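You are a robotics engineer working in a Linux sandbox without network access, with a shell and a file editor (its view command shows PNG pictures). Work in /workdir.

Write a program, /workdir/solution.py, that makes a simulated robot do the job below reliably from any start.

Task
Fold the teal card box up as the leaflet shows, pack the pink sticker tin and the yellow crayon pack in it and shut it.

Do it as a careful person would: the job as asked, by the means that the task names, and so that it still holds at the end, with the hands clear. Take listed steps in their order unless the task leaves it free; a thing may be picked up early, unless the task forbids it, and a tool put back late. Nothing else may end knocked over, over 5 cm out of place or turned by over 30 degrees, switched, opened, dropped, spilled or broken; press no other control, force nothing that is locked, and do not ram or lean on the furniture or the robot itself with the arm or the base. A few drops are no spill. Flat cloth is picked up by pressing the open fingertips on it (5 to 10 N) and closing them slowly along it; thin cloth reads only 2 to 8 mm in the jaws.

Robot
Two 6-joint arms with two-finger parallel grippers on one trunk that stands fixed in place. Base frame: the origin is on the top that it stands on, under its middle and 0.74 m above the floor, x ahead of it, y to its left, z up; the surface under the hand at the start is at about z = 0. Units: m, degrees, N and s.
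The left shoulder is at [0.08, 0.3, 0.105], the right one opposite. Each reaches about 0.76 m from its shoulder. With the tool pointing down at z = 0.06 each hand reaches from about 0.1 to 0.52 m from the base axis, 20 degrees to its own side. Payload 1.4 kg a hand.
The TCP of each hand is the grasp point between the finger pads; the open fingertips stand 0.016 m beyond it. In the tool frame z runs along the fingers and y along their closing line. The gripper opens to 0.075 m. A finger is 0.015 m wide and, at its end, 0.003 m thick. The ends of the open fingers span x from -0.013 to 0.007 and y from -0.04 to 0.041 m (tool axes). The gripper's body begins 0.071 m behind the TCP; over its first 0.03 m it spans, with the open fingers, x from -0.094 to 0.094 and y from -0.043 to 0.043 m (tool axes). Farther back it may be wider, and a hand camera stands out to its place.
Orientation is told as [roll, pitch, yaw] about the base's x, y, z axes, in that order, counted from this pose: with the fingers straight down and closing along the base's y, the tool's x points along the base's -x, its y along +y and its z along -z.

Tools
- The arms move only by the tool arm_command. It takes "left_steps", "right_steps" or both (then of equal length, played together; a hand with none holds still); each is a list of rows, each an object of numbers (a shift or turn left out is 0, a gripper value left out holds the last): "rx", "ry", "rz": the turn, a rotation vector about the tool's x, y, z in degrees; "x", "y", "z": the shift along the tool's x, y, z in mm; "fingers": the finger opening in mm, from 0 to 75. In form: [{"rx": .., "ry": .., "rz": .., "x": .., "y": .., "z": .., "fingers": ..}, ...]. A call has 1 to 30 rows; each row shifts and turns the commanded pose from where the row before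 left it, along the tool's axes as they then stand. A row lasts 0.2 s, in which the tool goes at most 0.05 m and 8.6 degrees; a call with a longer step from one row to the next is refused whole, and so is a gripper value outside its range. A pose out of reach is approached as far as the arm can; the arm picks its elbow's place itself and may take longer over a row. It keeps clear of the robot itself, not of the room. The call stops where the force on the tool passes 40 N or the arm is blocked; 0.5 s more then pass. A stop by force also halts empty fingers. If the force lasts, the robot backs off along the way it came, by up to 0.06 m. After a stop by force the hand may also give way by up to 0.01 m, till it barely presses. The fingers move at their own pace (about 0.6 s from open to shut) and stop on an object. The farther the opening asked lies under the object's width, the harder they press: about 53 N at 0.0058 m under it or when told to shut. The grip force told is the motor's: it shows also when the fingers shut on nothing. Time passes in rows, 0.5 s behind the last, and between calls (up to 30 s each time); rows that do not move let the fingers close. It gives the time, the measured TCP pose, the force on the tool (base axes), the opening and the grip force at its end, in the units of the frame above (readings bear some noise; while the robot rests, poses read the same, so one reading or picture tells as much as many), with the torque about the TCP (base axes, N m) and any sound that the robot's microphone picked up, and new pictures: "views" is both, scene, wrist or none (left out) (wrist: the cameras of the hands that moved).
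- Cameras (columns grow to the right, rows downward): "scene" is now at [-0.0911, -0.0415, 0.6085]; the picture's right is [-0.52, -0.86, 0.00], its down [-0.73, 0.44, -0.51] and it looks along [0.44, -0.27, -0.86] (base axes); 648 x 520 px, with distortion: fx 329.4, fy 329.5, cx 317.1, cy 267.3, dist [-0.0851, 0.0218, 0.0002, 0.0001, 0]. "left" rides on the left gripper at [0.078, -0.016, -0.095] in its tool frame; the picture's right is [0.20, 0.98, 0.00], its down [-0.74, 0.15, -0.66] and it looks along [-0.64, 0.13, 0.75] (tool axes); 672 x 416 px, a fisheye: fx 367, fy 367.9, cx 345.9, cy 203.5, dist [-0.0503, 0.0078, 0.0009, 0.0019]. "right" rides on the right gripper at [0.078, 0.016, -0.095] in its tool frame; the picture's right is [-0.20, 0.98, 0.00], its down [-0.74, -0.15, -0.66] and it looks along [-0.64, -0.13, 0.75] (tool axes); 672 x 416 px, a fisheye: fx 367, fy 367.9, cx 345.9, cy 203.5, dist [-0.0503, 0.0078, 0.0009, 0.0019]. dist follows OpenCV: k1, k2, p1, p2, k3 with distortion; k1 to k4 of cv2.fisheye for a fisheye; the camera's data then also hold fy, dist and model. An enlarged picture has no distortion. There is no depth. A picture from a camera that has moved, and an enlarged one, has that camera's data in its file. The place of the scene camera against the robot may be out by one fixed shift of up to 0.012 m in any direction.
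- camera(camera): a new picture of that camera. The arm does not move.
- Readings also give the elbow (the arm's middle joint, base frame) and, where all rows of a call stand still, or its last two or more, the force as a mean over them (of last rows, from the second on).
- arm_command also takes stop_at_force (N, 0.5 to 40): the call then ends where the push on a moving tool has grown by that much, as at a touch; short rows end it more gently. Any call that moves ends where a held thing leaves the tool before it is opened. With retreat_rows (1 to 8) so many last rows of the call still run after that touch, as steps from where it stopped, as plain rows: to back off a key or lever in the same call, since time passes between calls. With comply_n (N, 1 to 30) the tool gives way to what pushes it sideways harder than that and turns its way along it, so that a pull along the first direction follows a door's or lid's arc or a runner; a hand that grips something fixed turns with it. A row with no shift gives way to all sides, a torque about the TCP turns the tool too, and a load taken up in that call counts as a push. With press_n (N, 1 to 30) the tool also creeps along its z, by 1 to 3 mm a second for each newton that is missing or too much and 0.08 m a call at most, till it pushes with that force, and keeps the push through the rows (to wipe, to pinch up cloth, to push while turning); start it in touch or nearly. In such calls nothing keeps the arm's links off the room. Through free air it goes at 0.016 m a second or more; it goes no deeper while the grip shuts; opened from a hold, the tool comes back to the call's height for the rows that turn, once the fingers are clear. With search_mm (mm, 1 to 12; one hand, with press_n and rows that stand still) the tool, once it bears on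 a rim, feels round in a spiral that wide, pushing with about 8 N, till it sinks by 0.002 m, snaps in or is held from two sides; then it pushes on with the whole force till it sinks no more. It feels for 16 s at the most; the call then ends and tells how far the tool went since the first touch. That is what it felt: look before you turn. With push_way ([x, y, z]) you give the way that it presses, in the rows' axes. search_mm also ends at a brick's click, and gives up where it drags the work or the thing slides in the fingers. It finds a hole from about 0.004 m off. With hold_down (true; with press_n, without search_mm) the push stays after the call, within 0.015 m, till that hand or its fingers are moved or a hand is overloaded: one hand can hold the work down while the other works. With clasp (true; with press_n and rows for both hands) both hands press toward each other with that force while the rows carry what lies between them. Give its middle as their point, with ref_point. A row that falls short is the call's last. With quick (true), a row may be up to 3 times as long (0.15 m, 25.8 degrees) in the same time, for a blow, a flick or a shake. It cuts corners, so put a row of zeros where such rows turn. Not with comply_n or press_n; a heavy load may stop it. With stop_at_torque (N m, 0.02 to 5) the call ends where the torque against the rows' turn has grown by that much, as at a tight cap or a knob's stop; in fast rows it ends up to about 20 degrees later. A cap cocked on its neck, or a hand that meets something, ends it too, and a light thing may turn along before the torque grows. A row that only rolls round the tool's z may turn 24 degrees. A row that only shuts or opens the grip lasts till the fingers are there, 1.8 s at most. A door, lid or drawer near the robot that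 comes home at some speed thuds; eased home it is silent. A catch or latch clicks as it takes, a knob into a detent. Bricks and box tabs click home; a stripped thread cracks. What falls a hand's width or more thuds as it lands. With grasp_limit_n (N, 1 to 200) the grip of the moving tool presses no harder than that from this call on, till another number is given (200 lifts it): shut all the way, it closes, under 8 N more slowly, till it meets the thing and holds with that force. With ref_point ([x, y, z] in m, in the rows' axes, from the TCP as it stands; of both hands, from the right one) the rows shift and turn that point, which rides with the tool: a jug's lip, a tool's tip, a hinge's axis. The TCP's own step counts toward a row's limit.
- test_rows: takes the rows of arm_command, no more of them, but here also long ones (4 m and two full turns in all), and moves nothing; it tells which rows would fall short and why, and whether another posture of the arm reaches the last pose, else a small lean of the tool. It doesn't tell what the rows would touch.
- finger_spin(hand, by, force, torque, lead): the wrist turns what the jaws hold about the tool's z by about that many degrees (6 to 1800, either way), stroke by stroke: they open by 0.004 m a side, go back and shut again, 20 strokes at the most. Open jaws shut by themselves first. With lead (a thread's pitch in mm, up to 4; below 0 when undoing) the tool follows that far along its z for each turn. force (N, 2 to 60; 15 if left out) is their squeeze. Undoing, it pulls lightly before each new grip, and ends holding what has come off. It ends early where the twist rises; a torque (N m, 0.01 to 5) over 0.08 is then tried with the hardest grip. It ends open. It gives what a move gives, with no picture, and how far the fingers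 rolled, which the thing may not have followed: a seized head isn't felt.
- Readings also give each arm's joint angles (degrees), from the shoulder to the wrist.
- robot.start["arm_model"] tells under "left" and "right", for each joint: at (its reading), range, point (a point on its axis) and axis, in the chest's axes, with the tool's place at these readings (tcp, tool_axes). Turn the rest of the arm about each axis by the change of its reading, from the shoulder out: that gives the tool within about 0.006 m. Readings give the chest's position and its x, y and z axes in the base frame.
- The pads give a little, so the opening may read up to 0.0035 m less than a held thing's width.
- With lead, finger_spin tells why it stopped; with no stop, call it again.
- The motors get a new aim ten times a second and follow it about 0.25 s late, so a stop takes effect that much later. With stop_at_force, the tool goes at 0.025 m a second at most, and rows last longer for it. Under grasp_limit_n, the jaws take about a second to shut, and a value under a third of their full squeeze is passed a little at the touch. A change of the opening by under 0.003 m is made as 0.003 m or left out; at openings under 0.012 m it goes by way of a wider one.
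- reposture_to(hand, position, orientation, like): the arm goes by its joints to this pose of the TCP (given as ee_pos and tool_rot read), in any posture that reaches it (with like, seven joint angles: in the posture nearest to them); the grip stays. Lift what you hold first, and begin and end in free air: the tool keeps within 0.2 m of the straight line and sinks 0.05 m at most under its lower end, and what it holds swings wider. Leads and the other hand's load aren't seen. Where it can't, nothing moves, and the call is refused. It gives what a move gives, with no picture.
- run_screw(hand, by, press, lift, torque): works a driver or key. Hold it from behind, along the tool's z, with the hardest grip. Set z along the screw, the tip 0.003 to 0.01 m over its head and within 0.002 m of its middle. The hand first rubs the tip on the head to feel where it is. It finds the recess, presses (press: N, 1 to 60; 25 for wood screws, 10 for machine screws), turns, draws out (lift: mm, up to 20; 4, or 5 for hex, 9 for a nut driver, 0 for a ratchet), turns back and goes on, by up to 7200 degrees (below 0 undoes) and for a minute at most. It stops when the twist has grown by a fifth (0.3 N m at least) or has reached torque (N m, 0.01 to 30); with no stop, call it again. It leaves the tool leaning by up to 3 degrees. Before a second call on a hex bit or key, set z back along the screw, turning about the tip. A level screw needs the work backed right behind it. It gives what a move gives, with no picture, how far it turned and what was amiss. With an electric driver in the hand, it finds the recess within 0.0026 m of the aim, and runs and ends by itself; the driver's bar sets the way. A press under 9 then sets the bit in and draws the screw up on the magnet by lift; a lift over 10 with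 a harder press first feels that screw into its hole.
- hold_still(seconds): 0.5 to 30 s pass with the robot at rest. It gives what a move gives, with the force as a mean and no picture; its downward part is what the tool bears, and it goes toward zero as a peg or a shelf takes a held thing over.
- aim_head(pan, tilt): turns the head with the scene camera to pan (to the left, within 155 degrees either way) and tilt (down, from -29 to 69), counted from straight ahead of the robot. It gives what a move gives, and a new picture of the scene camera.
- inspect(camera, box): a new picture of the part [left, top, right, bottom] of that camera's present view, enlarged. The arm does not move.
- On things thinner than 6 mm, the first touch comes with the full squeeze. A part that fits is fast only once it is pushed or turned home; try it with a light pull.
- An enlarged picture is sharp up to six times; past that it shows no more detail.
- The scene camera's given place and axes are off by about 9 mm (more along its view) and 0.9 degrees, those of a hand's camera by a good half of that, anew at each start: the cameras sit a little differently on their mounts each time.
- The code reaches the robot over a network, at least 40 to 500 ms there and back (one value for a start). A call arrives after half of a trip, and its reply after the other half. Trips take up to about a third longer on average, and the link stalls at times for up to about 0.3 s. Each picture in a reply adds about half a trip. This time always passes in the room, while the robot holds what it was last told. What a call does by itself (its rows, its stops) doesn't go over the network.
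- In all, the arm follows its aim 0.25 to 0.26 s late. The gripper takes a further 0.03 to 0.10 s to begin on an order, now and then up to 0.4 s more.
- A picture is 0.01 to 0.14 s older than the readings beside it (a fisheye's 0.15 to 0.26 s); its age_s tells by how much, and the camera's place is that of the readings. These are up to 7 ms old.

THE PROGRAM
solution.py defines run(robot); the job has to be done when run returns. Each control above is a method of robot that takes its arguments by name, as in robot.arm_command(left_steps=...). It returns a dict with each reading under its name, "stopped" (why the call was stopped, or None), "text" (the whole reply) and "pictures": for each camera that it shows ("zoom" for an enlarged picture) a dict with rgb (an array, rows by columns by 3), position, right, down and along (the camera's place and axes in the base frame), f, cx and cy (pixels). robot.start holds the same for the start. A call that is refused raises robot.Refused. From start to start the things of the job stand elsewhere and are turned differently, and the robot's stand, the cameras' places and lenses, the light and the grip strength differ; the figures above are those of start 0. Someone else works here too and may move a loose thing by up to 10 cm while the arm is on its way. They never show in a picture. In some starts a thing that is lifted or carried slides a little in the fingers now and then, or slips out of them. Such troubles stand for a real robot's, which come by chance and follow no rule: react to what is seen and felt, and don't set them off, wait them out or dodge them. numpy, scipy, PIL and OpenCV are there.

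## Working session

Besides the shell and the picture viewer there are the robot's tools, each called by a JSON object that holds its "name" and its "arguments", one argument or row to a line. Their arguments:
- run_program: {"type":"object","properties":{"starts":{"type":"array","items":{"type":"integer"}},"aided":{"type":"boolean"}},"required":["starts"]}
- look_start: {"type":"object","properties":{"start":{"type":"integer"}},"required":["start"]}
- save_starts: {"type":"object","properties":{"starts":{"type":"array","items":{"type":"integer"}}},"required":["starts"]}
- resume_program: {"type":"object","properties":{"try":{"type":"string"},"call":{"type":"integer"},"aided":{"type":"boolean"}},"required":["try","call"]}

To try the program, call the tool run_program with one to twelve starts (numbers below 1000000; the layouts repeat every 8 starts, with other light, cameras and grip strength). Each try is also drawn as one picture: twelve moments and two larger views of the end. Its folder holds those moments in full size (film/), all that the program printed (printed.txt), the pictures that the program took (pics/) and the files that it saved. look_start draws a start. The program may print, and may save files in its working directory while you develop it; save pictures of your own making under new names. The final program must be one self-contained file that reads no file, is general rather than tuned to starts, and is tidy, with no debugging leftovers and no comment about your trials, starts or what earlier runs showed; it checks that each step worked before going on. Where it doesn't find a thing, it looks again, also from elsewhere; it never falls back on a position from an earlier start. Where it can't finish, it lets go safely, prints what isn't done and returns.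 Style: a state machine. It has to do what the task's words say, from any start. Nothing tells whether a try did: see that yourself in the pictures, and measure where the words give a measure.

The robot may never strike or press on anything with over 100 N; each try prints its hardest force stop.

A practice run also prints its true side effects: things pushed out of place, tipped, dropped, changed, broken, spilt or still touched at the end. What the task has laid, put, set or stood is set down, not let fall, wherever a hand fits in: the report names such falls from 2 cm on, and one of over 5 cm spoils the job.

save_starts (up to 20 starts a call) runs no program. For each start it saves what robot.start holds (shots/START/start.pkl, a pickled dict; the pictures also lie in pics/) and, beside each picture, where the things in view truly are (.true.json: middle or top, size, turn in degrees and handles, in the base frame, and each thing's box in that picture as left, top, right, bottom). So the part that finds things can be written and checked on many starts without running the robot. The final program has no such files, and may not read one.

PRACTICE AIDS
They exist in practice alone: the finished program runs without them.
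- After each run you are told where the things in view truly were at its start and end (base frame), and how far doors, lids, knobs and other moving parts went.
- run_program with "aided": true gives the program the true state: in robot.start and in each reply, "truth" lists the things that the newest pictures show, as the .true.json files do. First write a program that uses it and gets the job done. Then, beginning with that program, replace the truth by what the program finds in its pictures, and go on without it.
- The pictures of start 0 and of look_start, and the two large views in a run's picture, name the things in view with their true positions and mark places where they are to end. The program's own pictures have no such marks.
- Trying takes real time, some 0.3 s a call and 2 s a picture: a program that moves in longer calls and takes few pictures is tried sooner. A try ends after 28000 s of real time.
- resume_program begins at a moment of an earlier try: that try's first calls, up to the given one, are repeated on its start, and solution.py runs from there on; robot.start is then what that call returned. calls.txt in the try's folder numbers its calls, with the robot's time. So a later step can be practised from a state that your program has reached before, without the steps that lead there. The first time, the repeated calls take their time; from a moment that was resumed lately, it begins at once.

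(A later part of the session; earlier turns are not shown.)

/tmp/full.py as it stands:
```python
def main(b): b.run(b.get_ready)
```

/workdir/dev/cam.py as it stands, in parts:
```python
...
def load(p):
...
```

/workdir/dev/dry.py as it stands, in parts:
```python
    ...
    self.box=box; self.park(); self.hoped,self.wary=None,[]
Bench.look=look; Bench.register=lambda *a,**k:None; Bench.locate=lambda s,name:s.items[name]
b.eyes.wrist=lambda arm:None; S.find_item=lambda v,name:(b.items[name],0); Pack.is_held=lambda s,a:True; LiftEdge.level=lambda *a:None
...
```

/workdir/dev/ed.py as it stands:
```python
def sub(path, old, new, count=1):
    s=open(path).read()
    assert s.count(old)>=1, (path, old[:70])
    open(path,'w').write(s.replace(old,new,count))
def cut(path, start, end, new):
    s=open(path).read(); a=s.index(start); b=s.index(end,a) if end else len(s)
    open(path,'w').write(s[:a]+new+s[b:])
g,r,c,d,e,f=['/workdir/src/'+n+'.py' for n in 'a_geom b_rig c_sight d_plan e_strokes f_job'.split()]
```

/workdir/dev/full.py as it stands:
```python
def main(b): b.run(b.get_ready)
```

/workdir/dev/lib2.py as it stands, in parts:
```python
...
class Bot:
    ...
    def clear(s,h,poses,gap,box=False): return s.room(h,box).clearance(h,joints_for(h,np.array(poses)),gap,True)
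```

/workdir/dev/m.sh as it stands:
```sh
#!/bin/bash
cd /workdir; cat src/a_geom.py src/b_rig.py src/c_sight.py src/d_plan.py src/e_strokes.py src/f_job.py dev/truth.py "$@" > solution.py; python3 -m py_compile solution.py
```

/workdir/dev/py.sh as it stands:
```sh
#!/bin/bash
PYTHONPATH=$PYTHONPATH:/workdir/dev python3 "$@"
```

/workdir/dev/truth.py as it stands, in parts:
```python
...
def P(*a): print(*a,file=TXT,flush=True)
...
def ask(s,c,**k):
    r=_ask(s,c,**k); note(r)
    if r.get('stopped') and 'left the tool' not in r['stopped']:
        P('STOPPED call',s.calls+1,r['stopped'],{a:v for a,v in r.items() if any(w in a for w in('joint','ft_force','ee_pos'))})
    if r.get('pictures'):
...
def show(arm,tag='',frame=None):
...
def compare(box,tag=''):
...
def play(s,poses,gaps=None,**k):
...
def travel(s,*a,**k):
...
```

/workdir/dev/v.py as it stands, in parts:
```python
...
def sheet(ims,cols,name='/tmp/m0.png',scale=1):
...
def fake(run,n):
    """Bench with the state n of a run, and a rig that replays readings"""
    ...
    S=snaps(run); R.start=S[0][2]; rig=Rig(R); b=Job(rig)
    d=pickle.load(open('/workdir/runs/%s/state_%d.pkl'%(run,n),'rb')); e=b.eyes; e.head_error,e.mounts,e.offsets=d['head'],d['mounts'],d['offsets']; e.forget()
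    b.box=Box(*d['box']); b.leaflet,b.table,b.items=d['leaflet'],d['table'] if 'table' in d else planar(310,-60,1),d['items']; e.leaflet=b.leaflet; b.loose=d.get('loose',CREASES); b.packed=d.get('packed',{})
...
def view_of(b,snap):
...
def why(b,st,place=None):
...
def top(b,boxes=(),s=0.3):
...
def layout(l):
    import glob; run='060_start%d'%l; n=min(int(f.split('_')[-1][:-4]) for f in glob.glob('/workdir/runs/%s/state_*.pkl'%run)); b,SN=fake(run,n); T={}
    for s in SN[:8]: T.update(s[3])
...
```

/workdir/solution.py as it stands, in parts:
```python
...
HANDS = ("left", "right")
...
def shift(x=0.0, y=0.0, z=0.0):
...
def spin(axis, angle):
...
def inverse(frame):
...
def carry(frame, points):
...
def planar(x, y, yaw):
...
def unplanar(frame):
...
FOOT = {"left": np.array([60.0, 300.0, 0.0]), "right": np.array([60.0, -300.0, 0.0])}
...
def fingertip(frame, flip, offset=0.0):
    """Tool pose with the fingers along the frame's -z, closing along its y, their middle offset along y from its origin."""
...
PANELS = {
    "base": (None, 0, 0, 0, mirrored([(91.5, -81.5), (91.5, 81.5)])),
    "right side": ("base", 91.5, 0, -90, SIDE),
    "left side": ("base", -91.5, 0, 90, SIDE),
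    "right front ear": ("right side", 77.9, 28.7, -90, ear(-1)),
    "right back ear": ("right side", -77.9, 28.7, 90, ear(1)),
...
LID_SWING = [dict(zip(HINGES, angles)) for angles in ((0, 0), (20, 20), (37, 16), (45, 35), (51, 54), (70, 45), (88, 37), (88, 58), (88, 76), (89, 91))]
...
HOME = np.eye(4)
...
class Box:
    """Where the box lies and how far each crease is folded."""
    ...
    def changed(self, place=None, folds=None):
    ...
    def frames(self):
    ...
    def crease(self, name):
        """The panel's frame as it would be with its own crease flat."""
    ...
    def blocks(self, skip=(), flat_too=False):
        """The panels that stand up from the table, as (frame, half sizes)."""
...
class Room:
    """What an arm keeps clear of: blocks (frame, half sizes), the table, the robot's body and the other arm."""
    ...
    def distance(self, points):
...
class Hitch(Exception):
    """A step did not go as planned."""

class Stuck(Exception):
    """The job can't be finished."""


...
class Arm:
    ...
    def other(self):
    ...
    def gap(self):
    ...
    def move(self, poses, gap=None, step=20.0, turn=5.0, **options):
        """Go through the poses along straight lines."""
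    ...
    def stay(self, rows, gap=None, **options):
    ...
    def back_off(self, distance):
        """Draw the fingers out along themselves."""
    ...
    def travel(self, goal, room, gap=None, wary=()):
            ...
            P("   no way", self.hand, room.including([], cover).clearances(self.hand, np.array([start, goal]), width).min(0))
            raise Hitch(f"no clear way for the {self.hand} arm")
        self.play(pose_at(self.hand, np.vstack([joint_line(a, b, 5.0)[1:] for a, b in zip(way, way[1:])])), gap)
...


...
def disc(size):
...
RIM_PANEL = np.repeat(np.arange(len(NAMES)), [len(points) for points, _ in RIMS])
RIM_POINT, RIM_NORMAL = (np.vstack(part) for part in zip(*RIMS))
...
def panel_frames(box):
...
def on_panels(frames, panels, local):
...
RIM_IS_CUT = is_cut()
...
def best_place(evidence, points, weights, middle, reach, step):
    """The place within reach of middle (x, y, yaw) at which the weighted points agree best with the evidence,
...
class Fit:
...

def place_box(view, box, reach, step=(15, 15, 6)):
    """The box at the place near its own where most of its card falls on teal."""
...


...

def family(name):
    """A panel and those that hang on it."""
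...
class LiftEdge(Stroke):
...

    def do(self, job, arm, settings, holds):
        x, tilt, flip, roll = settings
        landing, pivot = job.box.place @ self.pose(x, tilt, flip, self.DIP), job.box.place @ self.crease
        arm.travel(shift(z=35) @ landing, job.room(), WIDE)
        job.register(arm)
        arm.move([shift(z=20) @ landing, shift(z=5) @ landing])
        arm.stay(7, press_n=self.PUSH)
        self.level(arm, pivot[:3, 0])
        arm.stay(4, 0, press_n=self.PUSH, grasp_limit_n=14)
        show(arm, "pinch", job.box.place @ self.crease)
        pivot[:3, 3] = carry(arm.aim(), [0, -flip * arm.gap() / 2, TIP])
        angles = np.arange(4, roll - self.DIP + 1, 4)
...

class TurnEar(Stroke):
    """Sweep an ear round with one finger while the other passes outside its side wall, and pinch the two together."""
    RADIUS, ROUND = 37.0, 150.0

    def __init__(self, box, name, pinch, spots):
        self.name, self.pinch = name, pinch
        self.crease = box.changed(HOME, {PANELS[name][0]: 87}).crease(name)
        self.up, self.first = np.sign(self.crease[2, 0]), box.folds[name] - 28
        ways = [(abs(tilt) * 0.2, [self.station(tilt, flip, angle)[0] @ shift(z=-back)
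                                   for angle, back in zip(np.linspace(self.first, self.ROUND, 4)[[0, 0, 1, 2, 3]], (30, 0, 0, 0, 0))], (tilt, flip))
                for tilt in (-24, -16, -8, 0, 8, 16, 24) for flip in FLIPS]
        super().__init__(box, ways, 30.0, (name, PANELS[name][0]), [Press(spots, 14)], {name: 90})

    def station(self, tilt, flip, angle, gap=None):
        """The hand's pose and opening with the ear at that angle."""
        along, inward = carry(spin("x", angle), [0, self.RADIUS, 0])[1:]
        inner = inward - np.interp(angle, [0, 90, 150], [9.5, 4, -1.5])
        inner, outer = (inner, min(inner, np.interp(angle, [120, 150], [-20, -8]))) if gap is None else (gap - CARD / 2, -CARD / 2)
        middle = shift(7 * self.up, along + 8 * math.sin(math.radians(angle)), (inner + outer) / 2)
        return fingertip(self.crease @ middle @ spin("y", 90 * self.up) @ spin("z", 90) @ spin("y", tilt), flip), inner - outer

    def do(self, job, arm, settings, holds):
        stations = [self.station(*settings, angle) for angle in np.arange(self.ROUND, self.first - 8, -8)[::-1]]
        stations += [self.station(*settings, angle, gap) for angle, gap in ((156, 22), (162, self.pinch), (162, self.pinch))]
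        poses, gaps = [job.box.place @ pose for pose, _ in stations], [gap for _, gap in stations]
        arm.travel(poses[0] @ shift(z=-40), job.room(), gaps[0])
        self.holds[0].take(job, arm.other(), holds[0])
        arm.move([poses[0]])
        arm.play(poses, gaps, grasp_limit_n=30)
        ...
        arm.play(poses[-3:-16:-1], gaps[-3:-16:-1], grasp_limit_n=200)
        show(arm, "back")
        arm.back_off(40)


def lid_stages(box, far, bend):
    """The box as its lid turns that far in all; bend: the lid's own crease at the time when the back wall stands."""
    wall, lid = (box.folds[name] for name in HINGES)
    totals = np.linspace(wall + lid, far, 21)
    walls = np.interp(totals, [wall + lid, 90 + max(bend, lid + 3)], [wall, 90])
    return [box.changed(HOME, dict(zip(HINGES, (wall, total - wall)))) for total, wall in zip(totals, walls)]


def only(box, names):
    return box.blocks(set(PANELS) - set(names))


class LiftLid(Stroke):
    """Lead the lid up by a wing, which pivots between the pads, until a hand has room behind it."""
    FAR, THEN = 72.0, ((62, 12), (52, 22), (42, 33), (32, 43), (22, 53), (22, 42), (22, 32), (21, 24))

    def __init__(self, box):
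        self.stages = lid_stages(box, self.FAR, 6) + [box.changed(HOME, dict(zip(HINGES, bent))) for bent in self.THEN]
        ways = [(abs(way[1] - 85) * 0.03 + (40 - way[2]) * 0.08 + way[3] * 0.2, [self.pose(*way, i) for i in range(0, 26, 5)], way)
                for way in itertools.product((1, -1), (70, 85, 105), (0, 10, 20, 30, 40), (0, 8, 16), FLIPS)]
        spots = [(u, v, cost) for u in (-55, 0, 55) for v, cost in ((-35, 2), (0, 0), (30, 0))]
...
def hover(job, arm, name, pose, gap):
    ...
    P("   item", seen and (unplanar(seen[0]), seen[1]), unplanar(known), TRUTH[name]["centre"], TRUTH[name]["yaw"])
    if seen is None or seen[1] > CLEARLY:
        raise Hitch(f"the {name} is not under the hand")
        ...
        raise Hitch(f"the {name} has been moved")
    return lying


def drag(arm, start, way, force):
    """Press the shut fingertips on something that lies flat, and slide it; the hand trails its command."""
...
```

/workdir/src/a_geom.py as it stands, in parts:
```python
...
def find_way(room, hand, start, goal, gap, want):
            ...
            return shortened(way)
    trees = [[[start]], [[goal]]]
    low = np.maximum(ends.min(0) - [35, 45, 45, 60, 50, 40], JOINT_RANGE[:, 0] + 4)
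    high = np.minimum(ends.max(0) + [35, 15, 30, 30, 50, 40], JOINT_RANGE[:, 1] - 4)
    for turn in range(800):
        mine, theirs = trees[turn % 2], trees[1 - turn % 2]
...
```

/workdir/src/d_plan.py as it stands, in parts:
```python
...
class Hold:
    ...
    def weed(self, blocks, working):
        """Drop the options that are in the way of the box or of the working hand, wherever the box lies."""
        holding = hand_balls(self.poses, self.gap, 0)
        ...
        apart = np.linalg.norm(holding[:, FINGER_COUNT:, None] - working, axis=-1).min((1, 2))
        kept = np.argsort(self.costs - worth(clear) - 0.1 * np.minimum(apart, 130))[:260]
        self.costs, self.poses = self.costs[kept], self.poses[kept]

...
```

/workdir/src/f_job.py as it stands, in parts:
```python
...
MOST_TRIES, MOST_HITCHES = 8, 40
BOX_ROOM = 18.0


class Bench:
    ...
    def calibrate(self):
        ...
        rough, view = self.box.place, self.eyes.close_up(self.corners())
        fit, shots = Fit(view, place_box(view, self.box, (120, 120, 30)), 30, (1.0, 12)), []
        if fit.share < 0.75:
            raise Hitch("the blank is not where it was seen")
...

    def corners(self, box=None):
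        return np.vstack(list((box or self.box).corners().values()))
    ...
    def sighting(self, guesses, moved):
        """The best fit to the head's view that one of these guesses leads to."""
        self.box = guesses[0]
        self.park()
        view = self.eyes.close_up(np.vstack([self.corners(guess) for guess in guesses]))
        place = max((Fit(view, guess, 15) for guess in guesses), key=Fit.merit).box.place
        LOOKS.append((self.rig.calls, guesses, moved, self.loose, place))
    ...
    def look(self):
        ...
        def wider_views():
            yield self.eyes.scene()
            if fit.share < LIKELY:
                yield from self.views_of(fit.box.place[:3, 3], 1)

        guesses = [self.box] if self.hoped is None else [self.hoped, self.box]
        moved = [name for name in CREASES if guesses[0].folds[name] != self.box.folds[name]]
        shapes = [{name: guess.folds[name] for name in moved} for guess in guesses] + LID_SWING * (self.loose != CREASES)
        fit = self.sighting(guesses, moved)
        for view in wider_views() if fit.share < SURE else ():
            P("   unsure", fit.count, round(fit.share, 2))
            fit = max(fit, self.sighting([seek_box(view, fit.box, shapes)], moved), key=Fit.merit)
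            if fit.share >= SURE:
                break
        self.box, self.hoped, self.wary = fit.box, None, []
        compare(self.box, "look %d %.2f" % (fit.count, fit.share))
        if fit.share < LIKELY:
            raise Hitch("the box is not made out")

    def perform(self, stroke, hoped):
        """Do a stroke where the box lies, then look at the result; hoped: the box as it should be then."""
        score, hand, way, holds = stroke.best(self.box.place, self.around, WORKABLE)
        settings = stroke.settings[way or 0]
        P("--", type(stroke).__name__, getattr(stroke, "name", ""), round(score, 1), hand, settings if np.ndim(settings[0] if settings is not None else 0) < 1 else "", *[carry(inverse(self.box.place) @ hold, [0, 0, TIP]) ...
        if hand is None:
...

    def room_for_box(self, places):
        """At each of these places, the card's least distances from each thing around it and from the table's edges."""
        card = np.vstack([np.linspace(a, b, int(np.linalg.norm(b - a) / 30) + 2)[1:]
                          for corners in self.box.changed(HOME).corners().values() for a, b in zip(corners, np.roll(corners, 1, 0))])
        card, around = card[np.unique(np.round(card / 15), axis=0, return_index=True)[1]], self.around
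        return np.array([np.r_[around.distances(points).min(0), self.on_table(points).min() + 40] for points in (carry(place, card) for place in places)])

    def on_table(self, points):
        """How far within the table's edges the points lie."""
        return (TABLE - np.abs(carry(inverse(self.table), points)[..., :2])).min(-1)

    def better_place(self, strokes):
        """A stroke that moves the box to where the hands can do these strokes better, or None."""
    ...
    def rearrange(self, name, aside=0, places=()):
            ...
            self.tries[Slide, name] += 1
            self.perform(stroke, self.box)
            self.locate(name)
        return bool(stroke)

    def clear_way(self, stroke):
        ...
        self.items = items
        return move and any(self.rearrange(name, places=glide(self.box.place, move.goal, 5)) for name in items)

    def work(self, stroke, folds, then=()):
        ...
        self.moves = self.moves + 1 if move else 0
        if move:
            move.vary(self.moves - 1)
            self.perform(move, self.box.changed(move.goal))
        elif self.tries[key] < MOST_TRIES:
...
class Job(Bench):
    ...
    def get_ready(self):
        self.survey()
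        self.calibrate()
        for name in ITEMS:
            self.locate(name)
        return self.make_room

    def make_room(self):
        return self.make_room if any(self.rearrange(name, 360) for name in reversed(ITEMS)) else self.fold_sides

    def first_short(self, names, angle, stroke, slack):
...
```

```bash
cd /workdir; PYTHONPATH=dev python3 - <<'EOF'
from ed import *
cut(e,'class TurnEar(Stroke):','    def station(self','''class TurnEar(Stroke):
    """Sweep an ear round with one finger while the other passes outside its side wall, and pinch the two together.

    An ear that has not come in yet is first turned between the pads, since a push would only tip its wall over.
    """
    RADIUS, ROUND, TURN = 37.0, 150.0, 100.0

    def __init__(self, box, name, pinch, spots):
        self.name, self.pinch, self.home, turned = name, pinch, box.changed(HOME), box.folds[name] > 40
        self.crease = box.changed(HOME, {PANELS[name][0]: 87}).crease(name)
        self.up, self.first = np.sign(self.crease[2, 0]), (box.folds[name] if turned else sprung(self.TURN)) - 28
        sweeps = {way: [self.station(*way, self.first)[0] @ shift(z=-30)] + [self.station(*way, angle)[0] for angle in np.linspace(self.first, self.ROUND, 4)]
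                  for way in itertools.product((-24, -12, 0, 12, 24), FLIPS)}
        turns = {None: []} if turned else {way: [self.held(*way, angle) for angle in (box.folds[name], 30, 65, self.TURN)]
                                           for way in itertools.product((-12, 0, 12, 24), FLIPS)}
        ways = [(abs(sweep[0]) * 0.15 + (abs(turn[0] - 6) * 0.12 if turn else 0), turns[turn] + sweeps[sweep], (turn, sweep))
                for turn in turns for sweep in sweeps]
        super().__init__(box, ways, 30.0, (name, PANELS[name][0]), [Press(spots, 14)], {name: 90})

    def held(self, tilt, flip, angle):
        """The hand's pose with the ear between its pads. One that is bent back stands askew between the open fingers."""
        wall = PANELS[self.name][0]
        side = np.interp(angle - self.home.folds[self.name], [0, 40], [self.home.folds[wall], 86])
        frame = self.home.changed(folds={self.name: angle, wall: side}).frames()[self.name]
        return fingertip(frame @ shift(6 * self.up, 42, 0) @ spin("x", max(-angle, 0)) @ spin("y", 90 * self.up) @ spin("z", 90) @ spin("y", tilt), flip)

''')
cut(e,'''    def do(self, job, arm, settings, holds):
        stations = [self.station''','''        arm.move([poses[0]])''','''    def do(self, job, arm, settings, holds):
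        turn, sweep = settings
        stations = [self.station(*sweep, angle) for angle in np.arange(self.ROUND, self.first - 8, -8)[::-1]]
        stations += [self.station(*sweep, angle, gap) for angle, gap in ((156, 22), (162, self.pinch), (162, self.pinch))]
        poses, gaps = [job.box.place @ pose for pose, _ in stations], [gap for _, gap in stations]
        if turn:
            self.turn_in(job, arm, turn, holds[0])
        arm.travel(poses[0] @ shift(z=-40), job.room(), gaps[0])
        if not turn:
            self.holds[0].take(job, arm.other(), holds[0])
''')
sub(e,'''        show(arm, "back")
        arm.back_off(40)

''','''        show(arm, "back")
        arm.back_off(40)

    def turn_in(self, job, arm, way, hold):
        def held(*angles):
            return [job.box.place @ self.held(*way, angle) for angle in angles]

        start, first = held(self.home.folds[self.name])[0], max(self.home.folds[self.name], 0)
        arm.travel(start @ shift(z=-40), job.room(), 40)
        self.holds[0].take(job, arm.other(), hold)
        job.register(arm)
        arm.move([start @ shift(z=-35), start, start, *held(first)])
        arm.stay(3, 0, grasp_limit_n=200)
        if arm.gap() > 8:
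            raise Hitch("the ear is not between the pads")
        arm.play(held(*np.arange(first, self.TURN, 7), self.TURN, self.TURN))
        show(arm, "turned")
        arm.play(held(*np.linspace(self.TURN, sprung(self.TURN), 8)))
        arm.stay(2, 24)
        show(arm, "loosed")
        arm.back_off(40)
        job.box = job.box.changed(folds={self.name: sprung(self.TURN)})

''')
cut(e,'''    if seen is None or seen[1] > CLEARLY:''','''    return lying


def drag''','''    if seen is None or seen[1] > 6 * CLEARLY:
        raise Hitch(f"the {name} is not under the hand")
    lying = job.items[name] = max((seen[0], seen[0] @ spin("z", 180)), key=lambda place: place[:2, 0] @ known[:2, 0])
    if np.linalg.norm((lying - known)[:2, 3]) > (25 if seen[1] < CLEARLY else 16) or abs(unplanar(inverse(known) @ lying)[2]) > 15:
        raise Hitch(f"the {name} has been moved")
''')
sub(f,'''        fit, shots = Fit(view, place_box(view, self.box, (120, 120, 30)), 30, (1.0, 12)), []
''','''        fit, shots = max((Fit(view, seed, 30, (1.0, 12)) for seed in places_near(view, self.box)), key=Fit.merit), []
''')
sub(f,'''            self.perform(stroke, self.box)
            self.locate(name)
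''','''            self.perform(stroke, self.box)
''')
sub(f,'''        return move and any(self.rearrange(name, places=glide(self.box.place, move.goal, 5)) for name in items)''',
'''        if move:
            self.locate_items()
        return move and any(self.rearrange(name, places=glide(self.box.place, move.goal, 5)) for name in items)''')
sub(f,'''        self.calibrate()
        for name in ITEMS:
            self.locate(name)
''','''        self.calibrate()
''')
sub(f,'''    def make_room(self):
''','''    def make_room(self):
        self.locate_items()
''')
sub(f,'''    def corners(self, box=None):''','''    def locate_items(self):
        for name in ITEMS:
            if name not in self.packed:
                self.locate(name)

    def corners(self, box=None):''')
cut(f,'    def room_for_box','    def on_table','''    def room_for_box(self, places):
        """At each of these places, the card's least distances from each thing around it, the robot's posts and the table's edges."""
        def distances(points):
            posts = np.linalg.norm(points[:, None, :2] - POSTS[:, :2], axis=-1) - POSTS[:, 2] + 100 * (points[:, 2:] < 10)
            return np.r_[around.distances(points).min(0), posts.min(0), self.on_table(points).min() + 40]

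        card = np.vstack([np.linspace(a, b, int(np.linalg.norm(b - a) / 30) + 2)[1:]
                          for corners in self.box.changed(HOME).corners().values() for a, b in zip(corners, np.roll(corners, 1, 0))])
        card, around = card[np.unique(np.round(card / 15), axis=0, return_index=True)[1]], self.around
        return np.array([distances(carry(place, card)) for place in places])

''')
sub(f,'BOX_ROOM = 18.0\n','BOX_ROOM = 18.0\nPOSTS = np.array([[0, 0, 42], *([x, y, 48] for x, y, _ in FOOT.values())])\n')
sub(f,'''        self.box = guesses[0]
        self.park()
''','''        self.box = guesses[0]
        with contextlib.suppress(NoWay):
            self.park()
''')
cut(f,'''            if fit.share < LIKELY:
                yield from''','''    def perform''','''            if fit.share < LIKELY:
                yield from self.views_of(guesses[0].place[:3, 3], 2)

        guesses = [self.box] if self.hoped is None else [self.hoped, self.box]
        moved = [name for name in CREASES if guesses[0].folds[name] != self.box.folds[name]]
        shapes = [{name: guess.folds[name] for name in moved} for guess in guesses] + LID_SWING * (self.loose != CREASES)
        try:
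            fit = self.sighting(guesses, moved)
            for view in wider_views() if fit.share < SURE else ():
                P("   unsure", fit.count, round(fit.share, 2))
                fit = max(fit, self.sighting([seek_box(view, guesses[0] if fit.share < LIKELY else fit.box, shapes)], moved), key=Fit.merit)
                if fit.share >= SURE:
                    break
        finally:
            self.box = guesses[-1]
        compare(fit.box, "look %d %.2f" % (fit.count, fit.share))
        if fit.share < LIKELY:
            raise Hitch("the box is not made out")
        self.box, self.hoped, self.wary = fit.box, None, []

''')
sub(r,'''class Stuck(''','''class NoWay(Hitch):
    """An arm can't get where it should."""


class Stuck(''')
sub(r,'raise Hitch(f"no clear way','raise NoWay(f"no clear way')
cut(c,'def place_box(','def family(','''def place_box(view, box, reach):
    """The box at the place near its own where most of its card falls on teal, and the least of the table beside it."""
    def inset(depth, start):
        return on_panels(panel_frames(home), RIM_PANEL, np.c_[RIM_POINT - depth * RIM_NORMAL, 0 * RIM_PANEL])[RIM_IS_CUT][start::8]

    home = box.changed(HOME)
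    card, beside = np.vstack([inset(5, 0), inset(22, 4)]), inset(-12, 2)
    beside = beside[(beside[:, 2] < 5) & (Room(home.blocks(flat_too=True), None).distance(beside) > 6) & (Room(home.blocks(), None).distance(beside) > 40)]
    evidence = view.evidence(cv2.morphologyEx((view.teal > 0.2).astype(np.uint8), cv2.MORPH_CLOSE, disc(5)) > 0)
    weights = np.r_[np.ones(len(card)), -np.ones(len(beside))]
    return box.changed(best_place(evidence, np.vstack([card, beside]), weights, unplanar(box.place), reach, (15, 15, 6))[0])


def places_near(view, box):
    """The box where it is thought to be, and at the likeliest places that it may have been moved to."""
    return [box] + [place_box(view, box.changed(box.place @ spin("z", turn)), (135, 135, 12)) for turn in (-30, 0, 30)]


def find_blank(view):
    """The flat blank, wherever it lies, and the camera's pose that goes with it."""
    return max((Fit(view, place_box(view, Box(planar(220, 0, yaw)), (150, 330, 24)), 30, (1.0, 12)) for yaw in range(0, 360, 45)),
               key=Fit.merit)


def seek_box(view, box, variants):
    """The box in whichever of these shapes fits the picture best, near its place or farther off."""
    return max((Fit(view, seed, 15, folds=dict.fromkeys(folds, 10.0)) for folds in variants for seed in places_near(view, box.changed(folds=folds))),
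               key=Fit.merit).box


''')
sub('dev/truth.py',"if r.get('stopped') and 'left the tool' not in r['stopped']:","if r.get('stopped') and 'left the tool' not in r['stopped'] or any('out of reach' in k for k in r):")
sub('dev/truth.py',"""{a:v for a,v in r.items() if any(w in a for w in('joint','ft_force','ee_pos'))})""","""[r[a] for h in HANDS if h+'_steps' in k for a in (h+'_joint angles',h+'_ft_force')],[f.name+':%d'%f.lineno for f in traceback.extract_stack() if f.filename.endswith('solution.py') and f.name not in('play','move','ask','ask2','stay')][-2:])""")
sub('dev/truth.py',"P('STOPPED call',s.calls+1,r['stopped'],","P('STOPPED call',s.calls+1,")
EOF
sed -i 's/settings if np.ndim(settings\[0\] if settings is not None else 0) < 1 else ""/settings if "array" not in repr(settings) else ""/' src/f_job.py
dev/m.sh dev/full.py; cat > /tmp/t1.py <<'EOF'
from v import *
import glob
rng=np.random.default_rng(0); res=[]
for run in sys.argv[1:]:
    ns=sorted(int(f.split('_')[-1][:-4]) for f in glob.glob('/workdir/runs/%s/state_*.pkl'%run)); b,S=fake(run,ns[0]); out=[]
    for n in ns[::3]:
        d=pickle.load(open('/workdir/runs/%s/state_%d.pkl'%(run,n),'rb')); box=Box(*d['box']); b.box=box
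        s=[s for s in S if s[0]=='zoom' and s[2]['call']<=n][-1]
        if s[2]['call']!=n: continue
        b.eyes.offsets=d['offsets']; b.eyes.whole=view_of(b,[s for s in S if s[0]=='scene' and s[2]['call']<n][-1]); v=view_of(b,s)
        for k in range(2):
            a=rng.uniform(0,6.28); g=box.changed(box.place@planar(90*np.cos(a),90*np.sin(a),rng.uniform(-30,30))); t=time.time()
            r=seek_box(v,g,[{}]); e=unplanar(inverse(box.place)@r.place); out.append('ok' if np.abs(e).max()<6 else '%d:%s'%(n,e.round()))
    print(run,' '.join(out),'%.1fs'%(time.time()-t))
EOF
dev/py.sh /tmp/t1.py 072_start11 072_start15 072_start9 072_start8
```

```text
072_start11 ok ok ok ok ok ok ok ok ok ok ok ok ok ok ok ok ok ok 0.3s
072_start15 ok ok ok ok ok ok ok ok 290:[-0. 27.  1.] 290:[-0. 19.  1.] 0.3s
072_start9 ok ok ok ok ok ok ok ok ok ok ok ok ok ok ok ok 0.3s
072_start8 ok ok ok ok ok ok ok ok ok ok 0.3s
```

```bash
cd /workdir; sed -i 's/Bench.locate=lambda s,name:s.items\[name\]/Bench.locate=lambda s,name:s.items[name]/' dev/dry.py; dev/dryall.sh 2 | sed -E 's/ [0-9]+ ([lr]);/\1;/g; s/=>[-0-9,]*;//g; s/->[-0-9,]*;//g' | cut -c1-520
```

```text
L0 22s LE rr;FO rr;Cr;LE lr;FO ll;TE r backl;TE l backl;LE innerl;TE r frontr;TE l frontr;FO innerr;Cl;RIWr;Cl;LE r wl;FO r wl;Cl;LE l wl;FO l wl;LE lid flapl;FO lid flapl;LiftLidl;PushLidl;Pack tinr;Pack packr;TuckFlapl;PressLid 20 l

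L1 46s Slide packr;Slide tinl;Slide tinr;Slide tinr;LE rl;FO rl;LE ll;FO lr;Cl;TE r backl;Cl;TE l backl;LE innerr;TE r frontr;TE l frontr;FO innerr;Cl;RIWr;Cl;LE r wl;FO r wl;Cr;LE l wl;FO l wr;LE lid flapl;FO lid flapl;LiftLidr;PushLidl;Pack tinr;Pack packr;Cr;TuckFlapl;PressLid 20 r

L2 70s Slide packr;Slide tinr;Slide packr;LE rl;FO rl;Cl;LE ll;FO lr;TE r backl;Cl;TE l backl;LE innerr;Cl;TE r frontr;TE l frontr;Cl;FO innerr;Cl;RIWr;Cl;LE r wl;FO r wl;Cr;LE l wl;FO l wr;Cr;LE lid flapr;FO lid flapl;Cr;LiftLidr;Cr;PushLidl;Pack tinr;Pack packr;Cr;TuckFlapl;PressLid 20 r

L3 56s Slide packr;Slide tinl;Slide tinr;Slide tinr;LE rl;FO rl;Cl;LE ll;FO lr;TE r backl;Cl;TE l backl;LE innerr;TE r frontr;TE l frontr;FO innerr;RIWr;Cr;LE r wl;FO r wl;Cr;LE l wl;FO l wr;LE lid flapr;FO lid flapl;Cr;LiftLidr;Cr;PushLidl;Pack tinr;Pack packr;Cr;TuckFlapl;PressLid 20 r

L4 34s Slide packr;Slide tinr;Slide tinr;LE rl;FO rl;Cl;LE ll;FO lr;TE r backl;Cr;TE l backl;LE innerr;TE r frontr;TE l frontr;Cl;FO innerr;Cl;RIWr;Cl;LE r wl;FO r wl;Cr;LE l wl;FO l wr;LE lid flapr;FO lid flapl;Cr;LiftLidl;Cr;PushLidl;! no way left 105 88 328 395. 491 408 179 179 312 158 312 158 313 308 307 110 6 82 43 12 47 12 24 279. ;!HITCH raise_back_wall no clear way for the left arm

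L5 15s Slide tinr;LE rr;FO rr;Cr;LE ll;FO lr;TE r backl;TE l backl;LE innerr;TE r frontr;TE l frontr;FO innerr;RIWr;Cl;LE r wl;FO r wl;Cl;LE l wl;FO l wl;LE lid flapl;FO lid flapl;LiftLidl;PushLidl;Pack tinr;Pack packr;TuckFlapl;PressLid 20 l

L6 19s LE rr;FO rr;Cr;LE ll;FO lr;TE r backl;Cl;TE l backl;LE innerl;TE r frontr;TE l frontr;FO innerr;Cl;RIWr;Cl;LE r wl;FO r wl;Cr;LE l wl;FO l wl;LE lid flapl;FO lid flapl;LiftLidl;PushLidl;Pack tinr;Pack packr;TuckFlapl;PressLid 20 l

L7 6s LE rr;FO rl;Cr;LE lr;FO lr;Cr;TE r backl;TE l back -12 None;!HITCH turn_ears no hand can reach
```

```bash
cd /workdir; dev/py.sh dev/dead.py 7; cat > /tmp/t1.py <<'EOF'
from v import *
run,n,place,folds,items,packed,loose,strokes=pickle.load(open('/tmp/dead_7.pkl','rb'))
b,_=fake(run,n); del _; b.box=Box(place,folds); b.items=items; b.packed=packed
st=strokes[-1]; goals=[]
x,y,yaw=unplanar(place)
for dx,dy,t in itertools.product(range(-160,201,40),range(-300,301,60),range(-90,91,20)):
    g=planar(x+dx,y+dy,yaw+t); b.items={}
    if b.room_for_box([g]).min()>14:
        sc=st.best(g,b.around,-12)
        if sc[1]: goals.append((round(sc[0]),sc[1][0],x+dx,y+dy,yaw+t,b.room_for_box(glide(place,g,12)).min(0).round()[[0,1,2,3,4,5,6,7]].min(),Carry(b.box,g,SIDES).best(place,b.around,-12)[0]))
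for g in sorted(goals,key=lambda g:-g[0])[:10]: print(g[:2],np.round(g[2:]))
b.items=items; print(b.room_for_box([place]).round())
ims=[top(b,s=0.45)]
run,n,place,folds,items,packed,loose,strokes=pickle.load(open('/tmp/dead_4.pkl','rb'))
b,_=fake(run,n); del _; b.box=Box(place,folds); b.items=items; ims.append(top(b,s=0.45)); why(b,strokes[-1])
sheet(ims,2,scale=0.8)
EOF
dev/py.sh /tmp/t1.py
```

```text
L 7 at [ 260.6 -223.5   42.6] ['TurnEar'] room [ 29. 125. 295. 337.  95.  76.  61. 276.  37. 186.] items [array([ 365., -549.,   10.]), array([ 508., -425.,   57.])] leaf [452. -27. -55.]
  good 0 free of items 0 path ok 0 carry ok 0
[]
[[ 29. 125. 295. 337.  95.  76.  61. 276.  37. 186.]]
score 6.4 left (0, np.float64(110.0), 75, 0, -1) cost 1.9 clear [13.  20.1 34.1 63.  63. ] jroom [ 8.2 15.  29.6 46.5 45.9]
  swept links [111.6]
  hold cost 5.2 clear [12.5] apart [262.8 224.7 168.1 111.8  70.6]
```

View /tmp/m0.png

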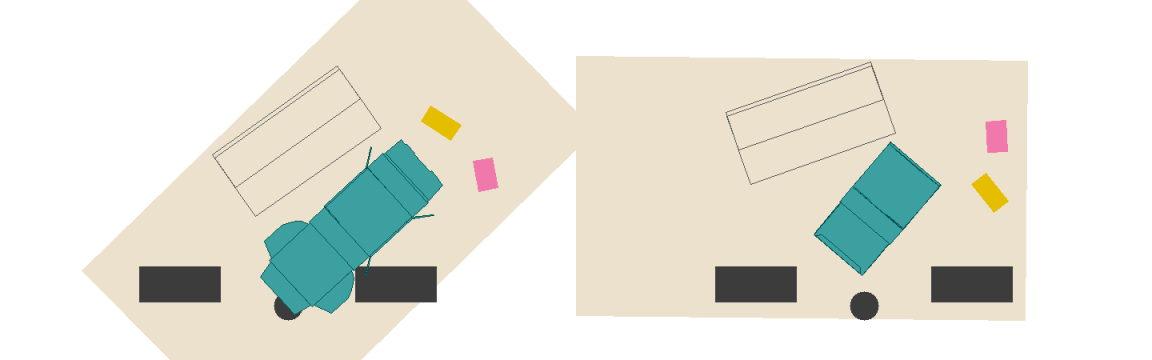

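```bash
cd /workdir; cat > /tmp/t1.py <<'EOF'
from v import *
import copy
run,n,place,folds,items,packed,loose,strokes=pickle.load(open('/tmp/dead_7.pkl','rb'))
b,_=fake(run,n); del _; b.box=Box(place,folds); b.items={}; b.packed=packed
st=strokes[-1]; x,y,yaw=unplanar(place)
G=[planar(x+dx,y+dy,yaw+t) for dx,dy,t in itertools.product(range(-160,241,20),range(-360,301,30),range(-90,91,10))]
G=[g for g,r in zip(G,b.room_for_box(G).min(1)) if r>14]; print(len(G))
for tag,sl,holds in (('both',slice(None),1),('turn',slice(0,4),1),('sweep',slice(4,None),1),('both nohold',slice(None),0),('turn65',slice(0,3),1)):
    s=copy.copy(st); s.poses=st.poses[:,sl]
    if not holds: s.holds=[]
    R=[(sc[0],sc[1][0],*unplanar(g).round()) for g in G if (sc:=s.best(g,b.around,-5))[1]]
    print(tag,len(R),[(round(r[0]),r[1],*map(int,r[2:])) for r in sorted(R,key=lambda r:-r[0])[:5]])
EOF
dev/py.sh /tmp/t1.py
```

```text
529
both 0 []
turn 1 [(2, 'l', 241, -194, 33)]
sweep 4 [(9, 'r', 141, -104, 63), (8, 'r', 101, -104, 53), (7, 'r', 121, -104, 63), (5, 'r', 221, -134, 33)]
both nohold 303 [(19, 'r', 321, -524, 43), (19, 'r', 321, -494, 43), (19, 'r', 321, -464, 53), (19, 'r', 341, -524, 33), (19, 'r', 341, -524, 43)]
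turn65 1 [(2, 'l', 241, -194, 33)]
```

```bash
cd /workdir; PYTHONPATH=dev python3 - <<'EOF'
from ed import *
sub(d,'''        kept = np.argsort(self.costs - worth(clear) - 0.1 * np.minimum(apart, 130))[:260]
        self.costs, self.poses = self.costs[kept], self.poses[kept]''','''        order = np.argsort(self.costs - worth(clear) - 0.1 * np.minimum(apart, 130))
        kept = order[clear[order] > min(0, clear.max() - 3)]
        self.costs, self.poses = self.costs[kept], self.poses[kept]''')
sub(d,'"""Drop the options that are in the way of the box or of the working hand, wherever the box lies."""','"""Drop the options that are in the way of the box, and put those first that leave the working hand room."""')
sub(g,'''    trees = [[[start]], [[goal]]]
''','''    sides = np.array([shift(*way) for way in itertools.product((-45, 0, 45), (-45, 0, 45), (0, 45))])
    trees = [[[end]] + [[end, near] for near in joints_for(hand, sides @ pose_at(hand, end)) if free(end, near)] for end in ends]
''')
sub(g,'range(800)','range(1200)')
EOF
dev/m.sh dev/full.py; dev/dryall.sh 2 4 7 | sed -E 's/ [0-9]+ ([lr]);/\1;/g;' | cut -c1-720
```

```text
L4 39s =>315,-350;Slide packr;=>441,-279;Slide tinr;=>471,-369;Slide tinr;LE rl;FO rl;->245,-6,47;Cl;LE ll;FO lr;TE r backl;->247,-7,16;Cr;TE l backl;LE innerr;TE r frontr;TE l frontr;->207,112,6;Cl;FO innerr;->216,178,8;Cl;RIWr;->275,-88,29;Cl;LE r wl;FO r wl;->391,-176,48;Cr;LE l wl;FO l wr;LE lid flapr;FO lid flapl;->332,-179,69;Cr;LiftLidl;->330,-89,48;Cr;PushLidl;! no way left 105 88 328 395. 491 408 179 179 312 158 312 158 313 308 307 110 6 82 43 12 47 12 24 279. ;!HITCH raise_back_wall no clear way for the left arm

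L7 26s LE rr;FO rl;->270,-281,51;Cr;LE lr;FO lr;->272,-222,40;Cr;TE r backl;->380,-373,42;=>395,-639;Slide tinr;->380,-373,42;=>568,-575;Slide packr;->380,-373,42;Cr;TE l backr;LE innerr;->257,-222,43;Cr;TE r frontr;TE l frontr;FO innerr;->193,-130,82;Cr;RIWr;->296,-252,53;Cr;LE r wr;FO r wl;->414,-371,32;Cr;LE l wr;FO l wr;LE lid flapr;FO lid flapl;LiftLid -12 None;!HITCH raise_back_wall no hand can reach
```

```bash
cd /workdir; dev/py.sh dev/dead.py 7; cat > /tmp/t1.py <<'EOF'
from v import *
run,n,place,folds,items,packed,loose,strokes=pickle.load(open('/tmp/dead_7.pkl','rb'))
b,_=fake(run,n); del _; b.box=Box(place,folds); b.items=items; b.packed=packed
ims=[top(b,s=0.45)]
for g in (planar(260,-163,52),planar(300,-200,52)): print(b.room_for_box(glide(place,g,12)).min(0).round(),strokes[-1].best(g,b.around,-100)[:2])
run,n,place,folds,items,packed,loose,strokes=pickle.load(open('/tmp/dead_4.pkl','rb'))
b,_=fake(run,n); del _; b.box=Box(place,folds); b.items=items; st=strokes[-1]
sc,h,i,_=st.best(place,b.around,-200); room=b.room()
for off in (3,22,40,60):
    j=joints_for(h,place@st.pose(*st.settings[i],0,off)); print(off,j.round(),room.clearances(h,j[None],0).round()[0,-12:],room.clearances(h,j[None],75).round()[0,-12:])
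p=place@st.pose(*st.settings[i],0,22); P=balls(h,joints_for(h,p)[None],0)[0]
im=top(b,s=0.45)
for c,r in zip(P,BALL_RADII): cv2.circle(im,(int((800-c[1])*.45),int((850-c[0])*.45)),int(r*.45),(200,0,0))
sheet(ims+[im],2,scale=0.8)
EOF
dev/py.sh /tmp/t1.py
```

```text
L 7 at [ 416.6 -374.3   33.6] ['LiftLid'] room [ 34. 133. 293. 577. 119. 127. 197. 397. 119. 220.] items [array([ 395., -639.,   10.]), array([ 568., -575.,   57.])] leaf [452. -27. -55.]
  good 0 free of items 0 path ok 0 carry ok 0
[]
[ 25. 124. 293. 318. 119. 127. -28. 166.  88. 220.] (np.float64(6.962283706665039), 'left')
[ 13. 113. 293. 372. 119. 127.   6. 206.  87. 220.] (np.float64(2.1757108850054507), 'right')
3 [-110.  -18.  167.  -20.   65.   55.] [150. 305. 300. 299. 109.   1.  77.  36.   7.  63.  13.  33.] [153. 301. 296. 295. 102.   8.  77.  42.  -6.  40.  13.  33.]
22 [-114.  -15.  168.  -19.   68.   49.] [160. 317. 311. 310. 112.  20.  86.  49.  26.  51.  12.  29.] [159. 311. 305. 304. 111. -10.  81.  44.  -8.  25.  12.  29.]
40 [-118.  -11.  168.  -16.   70.   41.] [171. 328. 323. 321. 119.  38.  92.  63.  44.  37.   6.  29.] [166. 321. 315. 314. 122.   5.  82.  50.   9.  12.   6.  29.]
60 [-122.   -6.  166.   -9.   73.   29.] [183. 341. 336. 334. 127.  58. 103.  80.  64.  22.  -6.  34.] [176. 332. 327. 326. 130.  25.  87.  61.  29.  -3.  -6.  34.]
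```

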